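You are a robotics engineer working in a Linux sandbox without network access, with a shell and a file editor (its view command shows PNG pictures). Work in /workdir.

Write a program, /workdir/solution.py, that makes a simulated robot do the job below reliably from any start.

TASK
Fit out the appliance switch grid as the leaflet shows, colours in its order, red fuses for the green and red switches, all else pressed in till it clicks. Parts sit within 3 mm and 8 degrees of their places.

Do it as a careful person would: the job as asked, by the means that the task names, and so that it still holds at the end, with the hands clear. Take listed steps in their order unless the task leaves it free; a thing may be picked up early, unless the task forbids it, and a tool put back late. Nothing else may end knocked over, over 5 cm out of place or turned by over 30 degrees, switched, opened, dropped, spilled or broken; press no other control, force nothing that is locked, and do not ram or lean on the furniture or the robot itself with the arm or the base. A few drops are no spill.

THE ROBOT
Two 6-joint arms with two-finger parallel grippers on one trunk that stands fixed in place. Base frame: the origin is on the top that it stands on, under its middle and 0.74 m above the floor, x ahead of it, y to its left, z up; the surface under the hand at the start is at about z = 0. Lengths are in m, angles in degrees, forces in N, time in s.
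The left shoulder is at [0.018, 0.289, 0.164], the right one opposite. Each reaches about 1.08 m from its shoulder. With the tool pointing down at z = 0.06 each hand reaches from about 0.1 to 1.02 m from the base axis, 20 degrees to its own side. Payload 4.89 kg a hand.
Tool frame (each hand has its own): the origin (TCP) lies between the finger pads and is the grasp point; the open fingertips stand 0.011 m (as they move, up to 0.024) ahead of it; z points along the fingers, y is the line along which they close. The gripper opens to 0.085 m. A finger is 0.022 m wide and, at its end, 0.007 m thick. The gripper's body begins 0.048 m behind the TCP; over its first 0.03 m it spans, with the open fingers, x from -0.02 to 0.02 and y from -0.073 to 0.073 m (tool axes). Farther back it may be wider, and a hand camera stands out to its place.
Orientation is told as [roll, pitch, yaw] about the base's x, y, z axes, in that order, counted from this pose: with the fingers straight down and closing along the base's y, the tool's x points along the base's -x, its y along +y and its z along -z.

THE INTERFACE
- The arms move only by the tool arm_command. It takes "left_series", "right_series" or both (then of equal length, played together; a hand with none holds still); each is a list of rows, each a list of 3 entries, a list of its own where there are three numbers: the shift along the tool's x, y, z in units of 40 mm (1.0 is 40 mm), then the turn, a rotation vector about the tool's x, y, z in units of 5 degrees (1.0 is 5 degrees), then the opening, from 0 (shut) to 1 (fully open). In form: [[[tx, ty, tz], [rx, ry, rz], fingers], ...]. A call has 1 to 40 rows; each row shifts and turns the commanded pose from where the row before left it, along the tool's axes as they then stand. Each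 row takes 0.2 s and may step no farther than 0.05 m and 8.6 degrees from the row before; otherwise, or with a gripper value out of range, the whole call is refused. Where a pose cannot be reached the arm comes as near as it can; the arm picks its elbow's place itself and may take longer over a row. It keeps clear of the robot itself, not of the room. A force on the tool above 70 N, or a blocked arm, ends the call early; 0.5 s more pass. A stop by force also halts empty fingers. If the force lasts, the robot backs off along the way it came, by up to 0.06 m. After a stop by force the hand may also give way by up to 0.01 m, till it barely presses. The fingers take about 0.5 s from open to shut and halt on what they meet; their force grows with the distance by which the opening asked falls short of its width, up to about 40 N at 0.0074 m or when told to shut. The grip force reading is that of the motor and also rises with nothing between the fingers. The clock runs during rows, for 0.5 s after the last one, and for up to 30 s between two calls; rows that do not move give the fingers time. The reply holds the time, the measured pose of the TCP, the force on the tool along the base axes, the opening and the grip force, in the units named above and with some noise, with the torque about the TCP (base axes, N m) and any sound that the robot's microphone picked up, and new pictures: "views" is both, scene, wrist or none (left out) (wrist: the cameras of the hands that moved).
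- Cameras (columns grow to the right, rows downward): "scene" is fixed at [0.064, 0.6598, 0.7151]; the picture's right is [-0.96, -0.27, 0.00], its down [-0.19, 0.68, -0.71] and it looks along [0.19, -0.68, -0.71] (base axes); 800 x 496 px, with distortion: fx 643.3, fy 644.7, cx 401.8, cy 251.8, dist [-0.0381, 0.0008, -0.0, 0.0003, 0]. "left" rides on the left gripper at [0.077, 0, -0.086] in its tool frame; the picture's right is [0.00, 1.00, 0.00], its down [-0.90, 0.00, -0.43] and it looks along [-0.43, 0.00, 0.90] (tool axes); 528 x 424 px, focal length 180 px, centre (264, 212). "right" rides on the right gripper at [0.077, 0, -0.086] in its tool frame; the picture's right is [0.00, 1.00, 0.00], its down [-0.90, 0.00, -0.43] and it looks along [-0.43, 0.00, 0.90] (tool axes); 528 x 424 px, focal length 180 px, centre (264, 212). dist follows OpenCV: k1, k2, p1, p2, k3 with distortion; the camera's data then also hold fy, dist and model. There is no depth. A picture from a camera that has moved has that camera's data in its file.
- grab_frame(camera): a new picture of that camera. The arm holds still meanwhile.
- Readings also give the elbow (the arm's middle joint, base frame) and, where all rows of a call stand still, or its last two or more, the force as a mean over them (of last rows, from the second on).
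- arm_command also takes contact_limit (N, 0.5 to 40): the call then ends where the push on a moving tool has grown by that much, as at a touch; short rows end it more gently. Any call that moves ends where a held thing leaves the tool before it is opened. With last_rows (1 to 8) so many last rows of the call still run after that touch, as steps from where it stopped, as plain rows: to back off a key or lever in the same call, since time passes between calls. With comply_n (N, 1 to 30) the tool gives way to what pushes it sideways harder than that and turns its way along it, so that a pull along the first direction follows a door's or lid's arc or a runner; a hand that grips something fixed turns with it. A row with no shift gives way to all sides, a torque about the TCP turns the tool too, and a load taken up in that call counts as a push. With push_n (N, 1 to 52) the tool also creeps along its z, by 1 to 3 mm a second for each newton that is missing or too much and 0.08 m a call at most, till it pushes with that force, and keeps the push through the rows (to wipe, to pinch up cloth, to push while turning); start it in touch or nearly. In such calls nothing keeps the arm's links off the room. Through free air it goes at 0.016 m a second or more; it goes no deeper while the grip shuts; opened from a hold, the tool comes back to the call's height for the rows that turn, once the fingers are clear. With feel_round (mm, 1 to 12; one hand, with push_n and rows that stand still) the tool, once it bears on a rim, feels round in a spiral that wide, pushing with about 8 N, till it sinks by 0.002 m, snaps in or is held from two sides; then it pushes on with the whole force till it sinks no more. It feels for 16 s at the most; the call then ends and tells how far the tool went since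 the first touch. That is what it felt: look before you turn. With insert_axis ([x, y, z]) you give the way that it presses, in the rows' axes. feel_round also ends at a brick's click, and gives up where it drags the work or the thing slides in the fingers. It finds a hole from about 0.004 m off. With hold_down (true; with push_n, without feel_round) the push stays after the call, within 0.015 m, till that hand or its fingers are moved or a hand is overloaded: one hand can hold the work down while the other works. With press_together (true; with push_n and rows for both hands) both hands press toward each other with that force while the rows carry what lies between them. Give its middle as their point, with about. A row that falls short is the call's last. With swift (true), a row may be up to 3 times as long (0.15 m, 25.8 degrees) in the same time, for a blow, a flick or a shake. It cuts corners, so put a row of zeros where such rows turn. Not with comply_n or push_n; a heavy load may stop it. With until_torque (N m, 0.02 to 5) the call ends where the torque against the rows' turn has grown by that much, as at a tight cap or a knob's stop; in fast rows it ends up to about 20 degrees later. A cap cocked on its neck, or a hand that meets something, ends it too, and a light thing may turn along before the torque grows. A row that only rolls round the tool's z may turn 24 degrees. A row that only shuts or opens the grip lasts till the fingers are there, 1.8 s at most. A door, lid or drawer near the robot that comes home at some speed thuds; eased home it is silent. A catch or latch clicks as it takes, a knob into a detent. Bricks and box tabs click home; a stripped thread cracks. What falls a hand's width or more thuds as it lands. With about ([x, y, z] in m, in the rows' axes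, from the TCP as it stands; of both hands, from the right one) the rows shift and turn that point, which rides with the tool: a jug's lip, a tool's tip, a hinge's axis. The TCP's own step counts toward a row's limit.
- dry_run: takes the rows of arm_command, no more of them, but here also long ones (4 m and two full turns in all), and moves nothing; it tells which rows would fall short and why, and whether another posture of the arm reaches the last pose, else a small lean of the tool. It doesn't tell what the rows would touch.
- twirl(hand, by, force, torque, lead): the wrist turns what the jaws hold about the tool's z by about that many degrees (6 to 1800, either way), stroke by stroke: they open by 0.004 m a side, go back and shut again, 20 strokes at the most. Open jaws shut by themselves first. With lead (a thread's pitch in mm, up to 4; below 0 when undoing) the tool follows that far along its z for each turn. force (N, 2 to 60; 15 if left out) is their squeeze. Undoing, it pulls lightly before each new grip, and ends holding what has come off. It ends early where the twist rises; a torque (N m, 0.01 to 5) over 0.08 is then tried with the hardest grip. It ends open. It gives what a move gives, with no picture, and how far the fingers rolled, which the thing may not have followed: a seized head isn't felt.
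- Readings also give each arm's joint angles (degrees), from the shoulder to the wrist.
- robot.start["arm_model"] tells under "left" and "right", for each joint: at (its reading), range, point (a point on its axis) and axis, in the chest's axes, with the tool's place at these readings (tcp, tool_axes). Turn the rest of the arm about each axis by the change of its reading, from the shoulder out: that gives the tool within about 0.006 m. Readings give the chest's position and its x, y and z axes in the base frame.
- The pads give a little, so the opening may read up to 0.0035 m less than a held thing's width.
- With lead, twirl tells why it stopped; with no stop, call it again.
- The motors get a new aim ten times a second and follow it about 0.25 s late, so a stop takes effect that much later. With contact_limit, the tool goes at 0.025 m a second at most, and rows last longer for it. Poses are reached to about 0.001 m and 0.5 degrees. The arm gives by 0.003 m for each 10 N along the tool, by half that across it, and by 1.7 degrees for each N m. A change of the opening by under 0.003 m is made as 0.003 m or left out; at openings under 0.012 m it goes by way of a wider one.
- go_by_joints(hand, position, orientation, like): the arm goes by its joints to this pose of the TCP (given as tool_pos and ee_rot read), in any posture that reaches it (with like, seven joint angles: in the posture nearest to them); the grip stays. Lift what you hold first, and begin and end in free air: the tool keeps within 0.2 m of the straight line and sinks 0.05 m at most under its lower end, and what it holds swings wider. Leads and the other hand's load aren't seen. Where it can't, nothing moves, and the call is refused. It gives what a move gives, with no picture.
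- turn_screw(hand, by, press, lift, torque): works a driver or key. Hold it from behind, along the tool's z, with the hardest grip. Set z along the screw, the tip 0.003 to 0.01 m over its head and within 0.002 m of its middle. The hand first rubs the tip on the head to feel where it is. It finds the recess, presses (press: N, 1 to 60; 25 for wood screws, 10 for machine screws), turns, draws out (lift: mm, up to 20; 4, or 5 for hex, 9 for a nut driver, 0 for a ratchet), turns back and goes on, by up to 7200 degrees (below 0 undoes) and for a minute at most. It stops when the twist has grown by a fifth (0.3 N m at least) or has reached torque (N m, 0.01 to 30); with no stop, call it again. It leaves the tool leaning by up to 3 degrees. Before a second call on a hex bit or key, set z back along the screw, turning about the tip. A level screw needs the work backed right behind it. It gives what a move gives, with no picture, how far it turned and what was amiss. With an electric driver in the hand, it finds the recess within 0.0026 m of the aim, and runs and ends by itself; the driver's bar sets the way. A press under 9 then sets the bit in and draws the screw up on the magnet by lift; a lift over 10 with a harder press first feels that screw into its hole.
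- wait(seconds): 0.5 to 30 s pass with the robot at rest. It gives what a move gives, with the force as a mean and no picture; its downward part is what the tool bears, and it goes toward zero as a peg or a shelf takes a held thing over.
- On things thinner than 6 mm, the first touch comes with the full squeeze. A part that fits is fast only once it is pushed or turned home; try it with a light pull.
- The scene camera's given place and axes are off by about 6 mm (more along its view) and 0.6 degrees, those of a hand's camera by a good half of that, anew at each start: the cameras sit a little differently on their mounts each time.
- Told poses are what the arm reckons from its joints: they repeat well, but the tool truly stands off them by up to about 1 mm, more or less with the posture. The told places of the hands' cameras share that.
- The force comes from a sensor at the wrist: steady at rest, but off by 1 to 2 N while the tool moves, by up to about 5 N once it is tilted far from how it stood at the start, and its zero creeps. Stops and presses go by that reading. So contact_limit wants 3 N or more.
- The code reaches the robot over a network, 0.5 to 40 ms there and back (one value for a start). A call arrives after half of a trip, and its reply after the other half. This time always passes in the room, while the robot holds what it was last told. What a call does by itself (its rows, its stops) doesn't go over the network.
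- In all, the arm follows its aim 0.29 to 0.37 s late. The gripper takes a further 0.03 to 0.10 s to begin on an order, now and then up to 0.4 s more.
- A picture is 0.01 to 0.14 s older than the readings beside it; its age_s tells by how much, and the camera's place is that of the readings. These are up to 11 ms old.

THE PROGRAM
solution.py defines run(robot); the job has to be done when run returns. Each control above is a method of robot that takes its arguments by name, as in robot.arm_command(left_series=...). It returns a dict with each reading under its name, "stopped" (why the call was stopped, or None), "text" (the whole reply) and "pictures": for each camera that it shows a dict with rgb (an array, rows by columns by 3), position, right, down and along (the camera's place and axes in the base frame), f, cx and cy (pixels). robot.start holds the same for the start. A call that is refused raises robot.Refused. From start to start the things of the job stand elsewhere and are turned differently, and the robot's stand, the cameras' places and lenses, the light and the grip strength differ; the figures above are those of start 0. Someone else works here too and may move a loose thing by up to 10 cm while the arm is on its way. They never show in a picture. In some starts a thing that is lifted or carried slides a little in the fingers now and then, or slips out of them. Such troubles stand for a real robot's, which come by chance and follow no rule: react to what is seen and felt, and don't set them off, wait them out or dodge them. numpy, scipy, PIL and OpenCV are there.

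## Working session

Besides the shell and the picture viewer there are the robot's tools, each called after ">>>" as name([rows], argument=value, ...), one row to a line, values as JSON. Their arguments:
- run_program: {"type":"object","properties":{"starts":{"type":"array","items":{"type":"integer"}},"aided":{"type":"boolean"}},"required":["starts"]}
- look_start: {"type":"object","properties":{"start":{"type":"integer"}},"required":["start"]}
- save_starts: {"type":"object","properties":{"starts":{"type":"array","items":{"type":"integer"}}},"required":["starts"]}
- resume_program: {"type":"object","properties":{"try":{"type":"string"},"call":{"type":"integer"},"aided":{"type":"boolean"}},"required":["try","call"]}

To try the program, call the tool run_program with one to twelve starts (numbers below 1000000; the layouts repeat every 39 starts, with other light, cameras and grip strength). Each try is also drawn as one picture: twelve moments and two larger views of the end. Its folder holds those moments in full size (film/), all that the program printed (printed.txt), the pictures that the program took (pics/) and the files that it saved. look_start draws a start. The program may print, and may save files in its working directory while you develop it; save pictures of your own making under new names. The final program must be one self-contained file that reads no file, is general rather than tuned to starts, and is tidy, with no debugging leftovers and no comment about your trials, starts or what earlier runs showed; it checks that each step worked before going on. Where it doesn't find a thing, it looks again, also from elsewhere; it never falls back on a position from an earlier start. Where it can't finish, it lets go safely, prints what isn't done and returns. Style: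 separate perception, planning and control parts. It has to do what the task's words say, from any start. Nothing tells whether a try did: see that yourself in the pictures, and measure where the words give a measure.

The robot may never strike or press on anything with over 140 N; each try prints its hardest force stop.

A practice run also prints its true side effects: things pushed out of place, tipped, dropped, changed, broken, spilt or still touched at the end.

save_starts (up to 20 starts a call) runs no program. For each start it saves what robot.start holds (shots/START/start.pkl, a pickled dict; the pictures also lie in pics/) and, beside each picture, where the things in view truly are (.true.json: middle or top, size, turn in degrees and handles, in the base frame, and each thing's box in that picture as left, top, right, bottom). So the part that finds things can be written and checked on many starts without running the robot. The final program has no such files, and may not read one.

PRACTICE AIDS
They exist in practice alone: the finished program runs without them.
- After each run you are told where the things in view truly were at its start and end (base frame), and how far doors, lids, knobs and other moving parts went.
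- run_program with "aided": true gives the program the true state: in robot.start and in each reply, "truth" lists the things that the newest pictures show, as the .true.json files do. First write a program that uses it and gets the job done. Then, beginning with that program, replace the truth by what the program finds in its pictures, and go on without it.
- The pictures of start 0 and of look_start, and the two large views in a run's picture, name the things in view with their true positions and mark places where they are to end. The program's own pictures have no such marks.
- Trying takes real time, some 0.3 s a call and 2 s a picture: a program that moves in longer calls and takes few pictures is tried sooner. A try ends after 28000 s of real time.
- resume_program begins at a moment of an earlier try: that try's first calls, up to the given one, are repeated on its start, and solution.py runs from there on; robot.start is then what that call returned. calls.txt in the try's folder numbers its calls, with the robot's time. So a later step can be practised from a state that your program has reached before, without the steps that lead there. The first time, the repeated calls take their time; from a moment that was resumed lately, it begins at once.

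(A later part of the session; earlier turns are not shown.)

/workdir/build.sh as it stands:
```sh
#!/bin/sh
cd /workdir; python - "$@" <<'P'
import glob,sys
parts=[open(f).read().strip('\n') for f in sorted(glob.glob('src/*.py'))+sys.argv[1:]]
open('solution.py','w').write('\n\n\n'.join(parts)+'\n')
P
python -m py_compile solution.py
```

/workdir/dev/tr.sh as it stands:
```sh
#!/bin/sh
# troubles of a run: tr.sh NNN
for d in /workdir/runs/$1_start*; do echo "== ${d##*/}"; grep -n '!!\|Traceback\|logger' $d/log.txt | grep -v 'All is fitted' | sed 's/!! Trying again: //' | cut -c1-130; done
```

>>> run_program(starts=[391,393,394,395,396,398])

```text
start 391: the program ran to its end; ended at 1112 s after 577 calls; force stops 0; side effects: none; picture: runs/037_start391/film.png
truly, at the start (base frame, m): brown fuse middle [0.24, -0.157, 0.025], turned -90.0 degrees; red fuse middle [0.24, -0.115, 0.025], turned -90.0 degrees; brown fuse middle [0.24, -0.199, 0.025], turned -90.0 degrees; red fuse middle [0.24, -0.241, 0.025], turned -90.0 degrees; blue fridge switch middle [0.174, 0.104, 0.013], turned -84.0 degrees; fuse holder middle [0.325, 0.135, 0.031], turned -90.0 degrees; fuse cap middle [0.189, -0.114, 0.009], turned 170.0 degrees; green hood switch middle [0.269, 0.137, 0.025], turned -141.0 degrees; fuse holder middle [0.325, 0.181, 0.031], turned -90.0 degrees; fuse cap middle [0.477, -0.043, 0.009], turned -71.0 degrees; yellow washer switch middle [0.235, 0.313, 0.02], turned 87.0 degrees; fuse holder middle [0.153, 0.234, 0.012], turned 143.0 degrees; fuse cap middle [0.27, -0.201, 0.021], turned 126.0 degrees; red hob switch middle [0.178, 0.169, 0.018], turned 176.0 degrees; fuse holder middle [0.319, 0.297, 0.024], turned -153.0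 degrees; fuse cap middle [0.333, -0.194, 0.021], turned 122.0 degrees
truly, at the end (base frame, m): blue fridge switch middle [0.244, 0.052, 0.046], turned -90.0 degrees; fuse holder middle [0.34, 0.052, 0.043], turned -90.0 degrees; fuse cap middle [0.34, -0.032, 0.071], turned 83.0 degrees; green hood switch middle [0.244, 0.024, 0.046], turned -90.0 degrees; fuse holder middle [0.34, 0.024, 0.043], turned -90.0 degrees; fuse cap middle [0.34, 0.024, 0.071], turned 22.0 degrees; yellow washer switch middle [0.244, -0.004, 0.046], turned -90.0 degrees; fuse holder middle [0.34, -0.004, 0.043], turned -90.0 degrees; fuse cap middle [0.34, -0.004, 0.071], turned 33.0 degrees; red hob switch middle [0.244, -0.032, 0.046], turned -90.0 degrees; fuse holder middle [0.34, -0.032, 0.043], turned -90.0 degrees; fuse cap middle [0.34, 0.052, 0.071], turned -158.0 degrees; cover plate middle [0.34, 0.01, 0.056], turned -90.0 degrees; cover plate middle [0.244, 0.01, 0.056], turned -90.0 degrees; name strip middle [0.292, 0.01, 0.056], turned -90.0 degrees
Trying again: the name strip had to be drawn into the open
All is fitted.

start 393: the program ran to its end; ended at 1177 s after 597 calls; force stops 0; side effects: none; picture: runs/037_start393/film.png
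truly, at the start (base frame, m): blue fridge switch middle [0.25, 0.186, 0.025], turned -113.0 degrees; fuse holder middle [0.477, 0.001, 0.019], turned 10.0 degrees; fuse cap middle [0.521, -0.06, 0.008], turned -66.0 degrees; green hood switch middle [0.16, 0.046, 0.013], turned 93.0 degrees; fuse holder middle [0.488, 0.082, 0.012], turned -10.0 degrees; fuse cap middle [0.19, -0.106, 0.009], turned -135.0 degrees; yellow washer switch middle [0.242, 0.319, 0.018], turned 91.0 degrees; fuse holder middle [0.163, 0.098, 0.012], turned 136.0 degrees; fuse cap middle [0.282, -0.238, 0.021], turned 150.0 degrees; red hob switch middle [0.484, 0.23, 0.013], turned 19.0 degrees; fuse holder middle [0.295, 0.296, 0.024], turned 169.0 degrees; fuse cap middle [0.3, -0.197, 0.021], turned 79.0 degrees; cover plate middle [0.41, 0.21, 0.024], turned -90.0 degrees; cover plate middle [0.41, -0.19, 0.024], turned -90.0 degrees; name strip middle [0.42, 0.01, 0.025], turned -90.0 degrees; switch grid leaflet middle [0.626, 0.043, 0.133], turned -89.0 degrees
truly, at the end (base frame, m): blue fridge switch middle [0.243, 0.051, 0.046], turned -90.0 degrees; fuse holder middle [0.339, -0.032, 0.043], turned 90.0 degrees; fuse cap middle [0.339, -0.032, 0.071], turned -42.0 degrees; green hood switch middle [0.243, 0.023, 0.046], turned -90.0 degrees; fuse holder middle [0.339, 0.052, 0.043], turned 90.0 degrees; fuse cap middle [0.339, -0.004, 0.071], turned 138.0 degrees; yellow washer switch middle [0.243, -0.005, 0.046], turned -90.0 degrees; fuse holder middle [0.339, 0.024, 0.043], turned -90.0 degrees; fuse cap middle [0.339, 0.024, 0.071], turned 98.0 degrees; red hob switch middle [0.243, -0.033, 0.046], turned 90.0 degrees; fuse holder middle [0.339, -0.004, 0.043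], turned -90.0 degrees; fuse cap middle [0.339, 0.052, 0.071], turned 40.0 degrees; cover plate middle [0.339, 0.01, 0.056], turned -90.0 degrees; cover plate middle [0.243, 0.009, 0.056], turned -90.0 degrees; name strip middle [0.291, 0.01, 0.056], turned -90.0 degrees
Trying again: the other hand cannot take the fuse cap
All is fitted.

start 394: the program ran to its end; ended at 1062 s after 563 calls; force stops 0; side effects: none; picture: runs/037_start394/film.png
truly, at the start (base frame, m): brown fuse middle [0.24, -0.157, 0.025], turned -90.0 degrees; red fuse middle [0.24, -0.115, 0.025], turned -90.0 degrees; brown fuse middle [0.24, -0.199, 0.025], turned -90.0 degrees; red fuse middle [0.24, -0.241, 0.025], turned -90.0 degrees; blue fridge switch middle [0.245, 0.227, 0.034], turned -90.0 degrees; fuse holder middle [0.339, 0.174, 0.024], turned 20.0 degrees; fuse cap middle [0.453, -0.082, 0.021], turned 62.0 degrees; green hood switch middle [0.17, 0.145, 0.013], turned -20.0 degrees; fuse holder middle [0.169, 0.005, 0.012], turned -55.0 degrees; fuse cap middle [0.175, -0.063, 0.009], turned -46.0 degrees; yellow washer switch middle [0.245, 0.294, 0.025], turned -30.0 degrees; fuse holder middle [0.325, 0.227, 0.031], turned -90.0 degrees; fuse cap middle [0.318, -0.188, 0.021], turned 12.0 degrees; red hob switch middle [0.277, 0.172, 0.025], turned 89.0 degrees; fuse holder middle [0.325, 0.273, 0.031], turned -90.0 degrees; fuse cap middle [0.351, -0.219, 0.021], turned 36.0 degrees
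truly, at the end (base frame, m): blue fridge switch middle [0.243, 0.052, 0.046], turned -90.0 degrees; fuse holder middle [0.339, -0.004, 0.043], turned 90.0 degrees; fuse cap middle [0.339, 0.052, 0.071], turned 123.0 degrees; green hood switch middle [0.243, 0.024, 0.046], turned -90.0 degrees; fuse holder middle [0.339, -0.032, 0.043], turned -90.0 degrees; fuse cap middle [0.339, -0.032, 0.071], turned -110.0 degrees; yellow washer switch middle [0.243, -0.004, 0.046], turned 90.0 degrees; fuse holder middle [0.339, 0.052, 0.043], turned -90.0 degrees; fuse cap middle [0.339, -0.004, 0.071], turned 87.0 degrees; red hob switch middle [0.243, -0.032, 0.046], turned -90.0 degrees; fuse holder middle [0.339, 0.024, 0.043], turned -90.0 degrees; fuse cap middle [0.339, 0.024, 0.071], turned 123.0 degrees; cover plate middle [0.339, 0.01, 0.056], turned -90.0 degrees; cover plate middle [0.243, 0.01, 0.056], turned -90.0 degrees; name strip middle [0.291, 0.01, 0.056], turned -90.0 degrees
Trying again: the name strip had to be drawn into the open
All is fitted.

start 395: the program ran to its end; ended at 1065 s after 564 calls; force stops 0; side effects: none; picture: runs/037_start395/film.png
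truly, at the start (base frame, m): brown fuse middle [0.24, -0.157, 0.025], turned -90.0 degrees; red fuse middle [0.24, -0.115, 0.025], turned -90.0 degrees; brown fuse middle [0.24, -0.199, 0.025], turned -90.0 degrees; red fuse middle [0.24, -0.241, 0.025], turned -90.0 degrees; blue fridge switch middle [0.181, 0.21, 0.017], turned 169.0 degrees; fuse holder middle [0.29, 0.168, 0.024], turned 140.0 degrees; fuse cap middle [0.478, 0.161, 0.009], turned 45.0 degrees; green hood switch middle [0.225, 0.115, 0.025], turned 166.0 degrees; fuse holder middle [0.174, 0.041, 0.012], turned 6.0 degrees; fuse cap middle [0.186, -0.125, 0.009], turned -47.0 degrees; yellow washer switch middle [0.206, 0.313, 0.018], turned 89.0 degrees; fuse holder middle [0.478, 0.204, 0.017], turned -3.0 degrees; fuse cap middle [0.47, -0.244, 0.009], turned 89.0 degrees; red hob switch middle [0.343, 0.191, 0.025], turned -2.0 degrees; fuse holder middle [0.337, 0.241, 0.024], turned -96.0 degrees; fuse cap middle [0.315, -0.253, 0.021], turned -90.0 degrees
truly, at the end (base frame, m): blue fridge switch middle [0.243, 0.052, 0.046], turned 90.0 degrees; fuse holder middle [0.339, 0.023, 0.043], turned 90.0 degrees; fuse cap middle [0.339, 0.051, 0.071], turned -45.0 degrees; green hood switch middle [0.243, 0.024, 0.046], turned -90.0 degrees; fuse holder middle [0.339, -0.005, 0.043], turned -90.0 degrees; fuse cap middle [0.339, -0.005, 0.071], turned -140.0 degrees; yellow washer switch middle [0.243, -0.004, 0.046], turned -90.0 degrees; fuse holder middle [0.339, -0.033, 0.043], turned 90.0 degrees; fuse cap middle [0.339, -0.033, 0.071], turned 177.0 degrees; red hob switch middle [0.243, -0.032, 0.046], turned 90.0 degrees; fuse holder middle [0.339, 0.051, 0.043], turned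 -90.0 degrees; fuse cap middle [0.339, 0.023, 0.071], turned -7.0 degrees; cover plate middle [0.339, 0.009, 0.056], turned -90.0 degrees; cover plate middle [0.243, 0.01, 0.056], turned -90.0 degrees; name strip middle [0.291, 0.01, 0.056], turned -90.0 degrees
All is fitted.

start 396: the program ran to its end; ended at 1274 s after 674 calls; force stops 1, the hardest at 70 N; side effects: none; picture: runs/037_start396/film.png
truly, at the start (base frame, m): blue fridge switch middle [0.421, 0.279, 0.021], turned -15.0 degrees; fuse holder middle [0.275, 0.185, 0.031], turned -90.0 degrees; fuse cap middle [0.387, -0.029, 0.021], turned 33.0 degrees; green hood switch middle [0.196, 0.21, 0.025], turned -98.0 degrees; fuse holder middle [0.105, 0.264, 0.012], turned -147.0 degrees; fuse cap middle [0.155, -0.113, 0.021], turned -111.0 degrees; yellow washer switch middle [0.209, 0.344, 0.025], turned -148.0 degrees; fuse holder middle [0.125, 0.165, 0.012], turned -79.0 degrees; fuse cap middle [0.231, -0.183, 0.021], turned -169.0 degrees; red hob switch middle [0.286, 0.24, 0.025], turned -56.0 degrees; fuse holder middle [0.278, 0.337, 0.024], turned -123.0 degrees; fuse cap middle [0.256, -0.146, 0.021], turned 3.0 degrees; cover plate middle [0.36, 0.26, 0.024], turned -90.0 degrees; cover plate middle [0.36, -0.14, 0.024], turned -90.0 degrees; name strip middle [0.395, 0.106, 0.019], turned 91.0 degrees; blue work t-shirt middle [0.328, 0.529, 0.054], its own corners (two of the hem, then the upper outer ends) [[0.417, 0.5, 0.002], [0.368, 0.518, 0.001], [0.431, 0.59, 0.016], [0.401, 0.572, 0.005]], the middle of its top edge [0.298, 0.534, 0.098], 10% lying open
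truly, at the end (base frame, m): blue fridge switch middle [0.193, 0.102, 0.046], turned 90.0 degrees; fuse holder middle [0.289, 0.102, 0.043], turned -90.0 degrees; fuse cap middle [0.289, 0.102, 0.071], turned 92.0 degrees; green hood switch middle [0.193, 0.074, 0.046], turned -90.0 degrees; fuse holder middle [0.289, 0.018, 0.043], turned -90.0 degrees; fuse cap middle [0.289, 0.018, 0.071], turned 159.0 degrees; yellow washer switch middle [0.193, 0.046, 0.046], turned -90.0 degrees; fuse holder middle [0.289, 0.046, 0.043], turned -90.0 degrees; fuse cap middle [0.289, 0.046, 0.071], turned 126.0 degrees; red hob switch middle [0.193, 0.018, 0.046], turned 89.0 degrees; fuse holder middle [0.289, 0.074, 0.043], turned -90.0 degrees; fuse cap middle [0.289, 0.074, 0.071], turned -35.0 degrees; cover plate middle [0.289, 0.06, 0.056], turned -90.0 degrees; cover plate middle [0.193, 0.06, 0.056], turned -90.0 degrees; name strip middle [0.241, 0.06, 0.056], turned -90.0 degrees
Trying again: the fuse holder is out of the grip
Trying again: stopped in row 9 (left hand): the held thing left the tool; the commanded pose is now the measured one
Trying again: the fingers did not get the cover plate
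All is fitted.

start 398: the program ran to its end; ended at 1426 s after 725 calls; force stops 0; side effects: none; picture: runs/037_start398/film.png
truly, at the start (base frame, m): blue fridge switch middle [0.252, 0.282, 0.025], turned -86.0 degrees; fuse holder middle [0.373, 0.172, 0.024], turned 111.0 degrees; fuse cap middle [0.226, -0.033, 0.021], turned 12.0 degrees; green hood switch middle [0.376, 0.045, 0.025], turned -98.0 degrees; fuse holder middle [0.112, 0.126, 0.012], turned -153.0 degrees; fuse cap middle [0.43, 0.054, 0.009], turned 166.0 degrees; yellow washer switch middle [0.173, 0.379, 0.025], turned 83.0 degrees; fuse holder middle [0.104, 0.282, 0.012], turned 54.0 degrees; fuse cap middle [0.154, -0.08, 0.021], turned -19.0 degrees; red hob switch middle [0.103, 0.196, 0.013], turned 123.0 degrees; fuse holder middle [0.256, 0.394, 0.024], turned -178.0 degrees; fuse cap middle [0.163, -0.146, 0.021], turned 98.0 degrees; cover plate middle [0.36, 0.31, 0.024], turned -90.0 degrees; cover plate middle [0.36, -0.09, 0.024], turned -90.0 degrees; name strip middle [0.39, 0.116, 0.019], turned 2.0 degrees; blue work t-shirt middle [0.328, 0.579, 0.054], its own corners (two of the hem, then the upper outer ends) [[0.417, 0.55, 0.002], [0.368, 0.568, 0.001], [0.431, 0.64, 0.016], [0.401, 0.622, 0.005]], the middle of its top edge [0.298, 0.584, 0.098], 10% lying open
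truly, at the end (base frame, m): blue fridge switch middle [0.193, 0.152, 0.046], turned -90.0 degrees; fuse holder middle [0.289, 0.153, 0.043], turned 90.0 degrees; fuse cap middle [0.289, 0.125, 0.071], turned -67.0 degrees; green hood switch middle [0.193, 0.124, 0.046], turned -90.0 degrees; fuse holder middle [0.289, 0.125, 0.043], turned -90.0 degrees; fuse cap middle [0.289, 0.153, 0.071], turned 75.0 degrees; yellow washer switch middle [0.193, 0.096, 0.046], turned -90.0 degrees; fuse holder middle [0.289, 0.069, 0.043], turned -90.0 degrees; fuse cap middle [0.289, 0.097, 0.071], turned -109.0 degrees; red hob switch middle [0.193, 0.068, 0.046], turned -90.0 degrees; fuse holder middle [0.289, 0.097, 0.043], turned -90.0 degrees; fuse cap middle [0.289, 0.069, 0.071], turned 13.0 degrees; cover plate middle [0.289, 0.111, 0.056], turned 90.0 degrees; cover plate middle [0.193, 0.11, 0.056], turned -90.0 degrees; name strip middle [0.241, 0.11, 0.056], turned -90.0 degrees
Trying again: the fingers did not get the blue switch
Trying again: the yellow switch had to be drawn into the open
Trying again: the other hand cannot take the yellow switch
Trying again: the fuse holder is out of the grip
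All is fitted.
```

View /workdir/runs/037_start396/film.png

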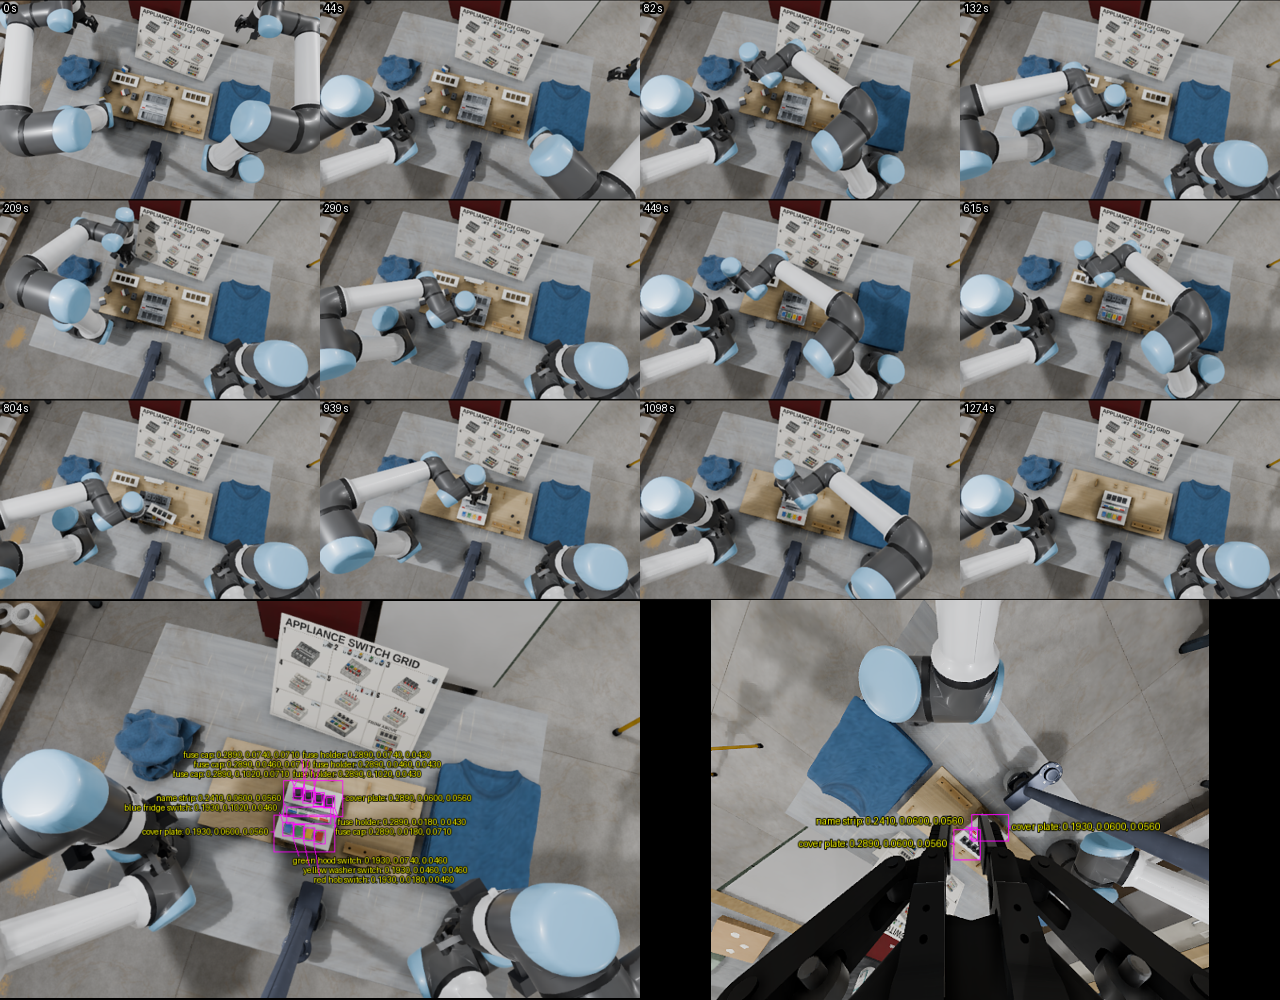

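```bash
cd /workdir; ls runs/037_start396 runs/037_start396/film; ls runs/037_start396/pics | wc -l; ls runs/037_start396/pics | head -6; grep -v 'arm_command$\|dry_run$' runs/037_start396/calls.txt | head -30
```

```text
runs/037_start396:
calls.txt
film
film.png
pics
printed.txt
solution.py

runs/037_start396/film:
00_0s.png
01_44s.png
02_82s.png
03_132s.png
04_209s.png
05_290s.png
06_449s.png
07_615s.png
08_804s.png
09_939s.png
10_1098s.png
11_1274s.png
416
000_left.json
000_left.png
000_right.json
000_right.png
000_scene.json
000_scene.png
```

```bash
cd /workdir; ls runs/037_start396/pics | tail -4; cat runs/037_start396/pics/$(ls runs/037_start396/pics | grep json | sed -n 120p) | head -c 700; echo; awk '$2>740 && $2<900' runs/037_start396/calls.txt | tr '\n' ';' | sed 's/arm_command/a/g; s/dry_run/d/g' | cut -c1-1800
```

```text
720_right.json
720_right.png
727_right.json
727_right.png
{"position": [0.1604, -0.0196, 0.2055], "right": [-0.7052, -0.709, -0.0022], "down": [-0.6407, 0.6359, 0.4303], "along": [-0.3037, 0.3048, -0.9028], "f": 180.2, "cx": 264.0, "cy": 212.0, "age_s": 0.112}
384 741.0 s a;385 741.0 s d;386 745.2 s a;387 745.3 s d;388 747.8 s a;389 749.0 s d;390 750.9 s a;391 751.0 s d;392 753.6 s a;393 753.7 s d;394 756.3 s a;395 756.4 s d;396 759.0 s a;397 759.1 s d;398 762.9 s a;399 763.0 s d;400 768.0 s a;401 768.1 s d;402 772.9 s a;403 773.0 s d;404 776.4 s a;405 776.5 s d;406 780.1 s a;407 780.2 s d;408 782.6 s a;409 782.7 s d;410 785.7 s a;411 785.8 s d;412 789.6 s a;413 803.8 s a;414 803.9 s d;415 808.9 s a;416 809.0 s d;417 812.8 s a;418 814.0 s a;419 817.2 s a;420 818.2 s a;421 819.4 s a;422 821.1 s a;423 821.1 s d;424 823.4 s a;425 823.4 s d;426 826.1 s a;427 826.1 s d;428 830.4 s a;429 830.4 s d;430 836.5 s a;431 837.9 s d;432 840.5 s a;433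 840.6 s d;434 844.4 s a;435 844.5 s d;436 847.1 s a;437 847.1 s d;438 848.8 s a;439 848.9 s d;440 851.5 s a;441 851.6 s d;442 855.2 s a;443 855.2 s d;444 859.3 s a;445 859.4 s d;446 862.0 s a;447 862.0 s d;448 864.7 s a;449 864.7 s d;450 867.2 s a;451 867.2 s d;452 869.7 s a;453 869.7 s d;454 873.2 s a;455 879.2 s a;456 879.2 s d;457 881.9 s a;458 883.0 s a;459 886.3 s a;460 888.0 s a;461 890.2 s a;462 890.5 s d;463 892.1 s a;464 894.0 s a;465 895.6 s a;466 898.1 s a;467 899.8 s a;
```

```bash
cd /workdir; ls runs/037_start396/pics | grep png | tr '\n' ' ' | sed 's/\.png//g; s/_left/L/g; s/_right/R/g'; awk '$2>600 && $2<742' runs/037_start396/calls.txt | tr '\n' ';' | sed 's/arm_command/a/g; s/dry_run/d/g; s/ s / /g' | cut -c1-1800
```

```text
000L 000R 000_scene 007L 009L 011L 014L 016L 021R 023R 026R 028R 031R 034R 036R 039R 041R 044R 046R 049R 051R 054R 056R 059R 061R 063R 066R 069R 071R 074R 076R 081L 084L 086L 089L 091L 093L 096L 098L 100L 103L 105L 108L 110L 113L 115L 120L 124L 127L 130R 140R 142R 151R 154R 158R 161R 164L 174L 175L 184L 190R 194R 196R 200L 210L 211L 218L 222L 226L 228L 231R 241R 242R 250R 253R 257R 260R 261R 268R 271R 276R 278R 281L 291L 292L 300L 306R 310R 312R 316L 325L 326L 335L 338L 342L 351L 355R 357R 359R 361R 363R 366R 368R 370R 372R 376L 378L 380L 382L 388R 392R 394R 397L 407L 408L 415L 418L 423L 425L 429L 433R 435R 437R 439R 441R 443R 445R 448R 452L 454L 456L 458L 460L 466R 473R 475R 479L 481L 483L 485L 488L 490L 494R 496R 498R 500R 502R 504R 507R 511R 513R 515R 521R 524R 530R 535L 539L 541L 543L 549L 557L 560L 564L 566L 567L 574L 577L 581L 583L 584L 590L 593L 597L 599L 600L 607L 610L 614L 616L 617L 623L 628R 632R 634R 636R 643R 648L 652L 654L 655L 662L 665L 670L 672L 673L 680L 683L 687L 689L 690L 697L 700L 705L 707L 710R 719R 720R 727R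 312 601.7 a;313 601.8 d;314 604.4 a;315 605.7 d;316 609.5 a;317 609.6 d;318 612.0 a;319 612.1 d;320 614.7 a;321 614.8 d;322 617.4 a;323 617.5 d;324 620.1 a;325 620.2 d;326 626.4 a;327 626.5 d;328 629.1 a;329 629.2 d;330 633.2 a;331 633.3 d;332 636.9 a;333 637.0 d;334 639.4 a;335 639.5 d;336 641.3 a;337 641.4 d;338 644.0 a;339 648.9 a;340 649.0 d;341 653.4 a;342 653.5 d;343 658.1 a;344 659.4 a;345 662.7 a;346 664.4 a;347 666.6 a;348 672.2 d;349 677.1 a;350 678.0 a;351 678.1 d;352 681.9 a;353 683.1 a;354 685.8 a;355 686.8 a;356 687.9 a;357 689.3 a;358 689.5 d;359 694.9 a;360 695.0 d;361 697.4 a;362 699.2 a;363 700.8 a;364 704.0 a;365 705.7 a;366 707.3 a;367 708.6 a;368 709.7 a;369 711.3 a;370 714.8 a;371 714.8 d;372 717.1 a;373 718.2 a;374 721.4 a;375 723.1 a;376 725.4 a;377 725.6 d;378 727.8 a;379 728.7 a;380 729.8 a;381 729.8 d;382 734.9 a;383 734.9 d;384 741.0 a;385 741.0 d;
```

```bash
cd /workdir; ./build.sh dev/log.py
```

```text
(no output)
```

>>> run_program(starts=[396])

```text
start 396: the program ran to its end; ended at 1248 s after 662 calls; force stops 0; side effects: none; picture: runs/038_start396/film.png
truly, at the start (base frame, m): blue fridge switch middle [0.421, 0.279, 0.021], turned -15.0 degrees; fuse holder middle [0.275, 0.185, 0.031], turned -90.0 degrees; fuse cap middle [0.387, -0.029, 0.021], turned 33.0 degrees; green hood switch middle [0.196, 0.21, 0.025], turned -98.0 degrees; fuse holder middle [0.105, 0.264, 0.012], turned -147.0 degrees; fuse cap middle [0.155, -0.113, 0.021], turned -111.0 degrees; yellow washer switch middle [0.209, 0.344, 0.025], turned -148.0 degrees; fuse holder middle [0.125, 0.165, 0.012], turned -79.0 degrees; fuse cap middle [0.231, -0.183, 0.021], turned -169.0 degrees; red hob switch middle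 [0.286, 0.24, 0.025], turned -56.0 degrees; fuse holder middle [0.278, 0.337, 0.024], turned -123.0 degrees; fuse cap middle [0.256, -0.146, 0.021], turned 3.0 degrees; cover plate middle [0.36, 0.26, 0.024], turned -90.0 degrees; cover plate middle [0.36, -0.14, 0.024], turned -90.0 degrees; name strip middle [0.395, 0.106, 0.019], turned 91.0 degrees; blue work t-shirt middle [0.328, 0.529, 0.054], its own corners (two of the hem, then the upper outer ends) [[0.417, 0.5, 0.002], [0.368, 0.518, 0.001], [0.431, 0.59, 0.016], [0.401, 0.572, 0.005]], the middle of its top edge [0.298, 0.534, 0.098], 10% lying open
truly, at the end (base frame, m): blue fridge switch middle [0.192, 0.102, 0.046], turned 90.0 degrees; fuse holder middle [0.288, 0.102, 0.043], turned -90.0 degrees; fuse cap middle [0.288, 0.102, 0.071], turned 90.0 degrees; green hood switch middle [0.192, 0.074, 0.046], turned -90.0 degrees; fuse holder middle [0.288, 0.018, 0.043], turned -90.0 degrees; fuse cap middle [0.288, 0.018, 0.071], turned 164.0 degrees; yellow washer switch middle [0.192, 0.046, 0.046], turned -90.0 degrees; fuse holder middle [0.288, 0.046, 0.043], turned -90.0 degrees; fuse cap middle [0.288, 0.046, 0.071], turned 130.0 degrees; red hob switch middle [0.192, 0.018, 0.046], turned 90.0 degrees; fuse holder middle [0.288, 0.074, 0.043], turned -90.0 degrees; fuse cap middle [0.288, 0.074, 0.071], turned -28.0 degrees; cover plate middle [0.288, 0.06, 0.056], turned -90.0 degrees; cover plate middle [0.192, 0.06, 0.056], turned -90.0 degrees; name strip middle [0.24, 0.06, 0.056], turned -90.0 degrees
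All is fitted.
```

```bash
cd /workdir; ./build.sh; md5sum solution.py; dev/tr.sh 038; n=$(grep -n 'held thing left' runs/038_start396/log.txt | head -1 | cut -d: -f1); grep -n 'PICK cover plate' runs/038_start396/log.txt; a=$(grep -n 'PICK cover plate' runs/038_start396/log.txt | head -1 | cut -d: -f1); sed -n "$a,+62p" runs/038_start396/log.txt | cut -c1-170
```

```text
c33d3681b816525e305649eeb7bad017  solution.py
== 038_start396
24:[127 255s 319r p52] the green switch is not where it was
147:[335 647s 777r p108] the fuse holder is out of the grip
322:[597 1125s 1338r p182] the fingers did not get the name strip
176:[404 777s 921r p129] PICK cover plate left at 360.0 -139.4 25.0 -0.0 0.1 0.1 w 58.2 open 72.2 merit 53 tilt 0
196:[428 819s 975r p135] PICK cover plate left at 359.3 259.7 25.1 0.1 0.1 -179.7 w 58.2 open 72.2 merit 52 tilt 0
[404 777s 921r p129] PICK cover plate left at 360.0 -139.4 25.0 -0.0 0.1 0.1 w 58.2 open 72.2 merit 53 tilt 0
[407 783s 925r p130]   confirm cover plate 0.88 d -0.0 -0.7 0.3 -0.4 -0.1 -0.0
[409 787s 929r p130]   feel left 0.3 0.3 -0.9 0.1 0.1 -0.3 F 0 -0 0
[410 789s 932r p130]   shut 58.0 F 0 -0 -0
[411 791s 935r p131]   fit_held cover plate 0.81 d -0.0 -0.2 0.0 -0.0 0.3 -0.0
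[411 791s 935r p131] INSERT cover plate left -48.0 0.0 56.0 0 grasp -0.3 -0.2 17.2 -127.1 -127.1 0.4
[413 794s 938r p132]   fit_held cover plate 0.67 d 0.2 -0.1 0.1 -0.0 -0.0 0.1
[414 796s 941r p133]   fit_held cover plate 0.63 d 0.1 0.3 0.0 0.0 0.1 -0.1
[414 796s 942r p133]   board d 0.5 -0.0 0.5 -0.0 0.2 0.0
[416 800s 947r p133]    text: stopped in row 9 (left hand): touch
[416 800s 947r p133]   feel left 0.2 0.1 3.0 -0.1 -0.2 0.1 F 0 1 1
[418 803s 953r p133]   push 12  went 0.2 -0.2 -0.2 0.1 0.1 -0.1 F -0 1 1 z 75.8 76.0
[420 805s 956r p134]   board d -0.5 -0.1 0.4 -0.1 0.2 0.0
[420 805s 956r p134]   clicked False
[420 805s 956r p134]   confirm cover plate 0.89 d -0.0 0.3 -0.1 -0.1 0.1 -0.1
[420 805s 956r p134] PRESS
[423 811s 961r p134]   feel left -0.2 0.0 0.5 0.1 -0.2 -0.0 F 0 0 2
[425 815s 969r p134]    text: heard: snap
[426 817s 972r p134]   push 50 {'till_click': True} went 0.8 -0.2 -1.4 -0.1 0.2 0.1 F 1 -0 -0 z 83.5 83.9
[428 819s 974r p135]   pressed True
[428 819s 975r p135] PICK cover plate left at 359.3 259.7 25.1 0.1 0.1 -179.7 w 58.2 open 72.2 merit 52 tilt 0
[431 824s 979r p136]   confirm cover plate 0.82 d 0.6 0.2 0.2 -0.2 -0.0 -0.2
[433 829s 983r p136]   feel left -0.3 -0.3 -0.5 -0.3 -0.1 -0.0 F 0 -0 -0
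[434 830s 985r p136]   shut 58.0 F 0 -0 -0
[435 833s 988r p137]   fit_held cover plate 0.78 d 0.3 -0.2 0.2 0.0 0.2 -0.0
[435 833s 988r p137] INSERT cover plate left 48.0 0.0 56.0 0. grasp 0.6 -0.2 17.1 127.1 -127.2 -0.3
[437 835s 991r p138]   fit_held cover plate 0.62 d -0.2 -0.0 -0.1 0.0 0.1 0.1
[438 837s 993r p139]   fit_held cover plate 0.60 d -0.2 -0.4 -0.1 0.0 0.1 0.1
[438 837s 994r p139]   board d -0.7 -0.4 0.6 -0.1 0.2 -0.1
[440 840s 997r p139]    text: stopped in row 4 (left hand): touch
[440 840s 997r p139]   feel left -0.1 -0.4 12.8 0.1 0.1 0.1 F -0 -0 -0
[441 844s 1005r p139]    text: the left tool went since the first touch: [0.0002, 0.0006, -0.0098] | stopped in row 5 (left hand): it sank and bears again, or is held fro
[441 844s 1005r p139]   push 10 {'feel_round': 3} went 0.2 0.5 -9.8 0.0 -0.5 0.0 F 0 0 0 z 75.3 75.3
[443 847s 1010r p139]   push 12  went 0.2 -0.1 -0.2 0.0 0.0 0.0 F -0 1 0 z 75.1 75.3
[445 850s 1013r p140]   board d 0.2 0.0 0.6 -0.2 0.2 0.0
[445 850s 1013r p140]   clicked False
[445 850s 1013r p140]   confirm cover plate 0.77 d 0.4 0.2 0.3 0.1 -0.6 0.2
[445 850s 1013r p140] PRESS
[448 856s 1017r p140]   feel left -0.0 0.0 0.5 0.1 -0.1 0.2 F -0 0 3
[450 859s 1023r p140]    text: heard: snap
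[451 861s 1026r p140]   push 50 {'till_click': True} went 0.6 -0.1 -1.3 -0.0 0.2 0.0 F 0 -0 -0 z 83.6 83.8
[453 864s 1028r p141]   pressed True
[453 864s 1031r p141] PICK brown fuse left at 190.2 -107.1 24.4 0.0 0.0 0.0 w 6.3 open 20.3 merit 53 tilt 0
[456 869s 1035r p142]   confirm brown fuse 0.15 d -0.9 0.8 0.0 -0.0 -0.0 -0.0
[458 874s 1038r p142]   feel left -0.2 -0.1 -0.2 0.2 0.0 -0.0 F 0 -0 0
[459 875s 1039r p142]   shut 6.4 F -0 0 -0
[460 877s 1042r p143] INSERT brown fuse left 48.0 42.0 63.5 0 grasp -0.0 0.0 29.0 90.0 155.9 0.0
[463 881s 1048r p145]   board d 0.1 -0.3 0.6 -0.2 0.1 0.1
[465 885s 1052r p145]   feel left -0.5 0.2 0.4 0.1 -0.1 0.2 F -0 0 -0
[467 888s 1057r p145]   push 5  went 0.3 -0.1 -0.2 0.1 0.0 0.0 F -0 0 -0 z 92.1 92.1
[469 890s 1060r p146]   board d 0.1 -0.1 0.5 -0.2 0.1 0.0
[469 890s 1060r p146]   clicked False
[469 890s 1060r p146]   confirm brown fuse 0.42 d 0.0 -0.0 0.2 0.2 -0.1 -0.0
[469 890s 1063r p146] PICK red fuse left at 190.5 -65.6 24.4 0.0 0.0 0.1 w 6.3 open 20.3 merit 53 tilt 0
[472 897s 1067r p147]   confirm red fuse 0.38 d -0.1 -0.0 -0.0 -0.0 -0.0 0.0
[474 902s 1070r p147]   feel left 0.3 0.1 0.6 -0.0 -0.1 0.3 F -0 0 -0
[475 902s 1071r p147]   shut 6.0 F 0 0 0
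[476 905s 1074r p148] INSERT red fuse left 48.0 14.0 63.5 0 grasp 0.0 0.0 29.7 90.0 155.9 0.0
[479 909s 1079r p150]   board d -0.3 0.0 0.6 -0.1 0.2 -0.1
[481 913s 1083r p150]   feel left 0.4 -0.1 0.1 -0.2 -0.2 -0.2 F -0 0 2
[483 916s 1088r p150]   push 5  went 0.0 -0.1 0.0 0.0 0.0 0.0 F 0 -0 -0 z 92.7 92.7
[485 918s 1091r p151]   board d 0.2 -0.3 0.5 -0.1 0.2 0.0
[485 918s 1091r p151]   clicked False
```

```bash
cd /workdir; python - <<'P'
import cv2,numpy as np,json
names='407L 408L 415L 418L 423L 425L 429L 433R 437R 443R 452L 454L 458L 460L 466R 473R'.split()
ims=[]
for n in names:
    f=f"runs/037_start396/pics/{n[:3]}_{'left' if n[3]=='L' else 'right'}"
    im=cv2.resize(cv2.imread(f+'.png'),None,fx=0.75,fy=0.75); cv2.putText(im,n,(4,20),0,0.7,(0,255,255),2); ims.append(im)
cv2.imwrite('view/s396.png',np.vstack([np.hstack(ims[i:i+4]) for i in range(0,16,4)]))
P
```

```text
(no output)
```

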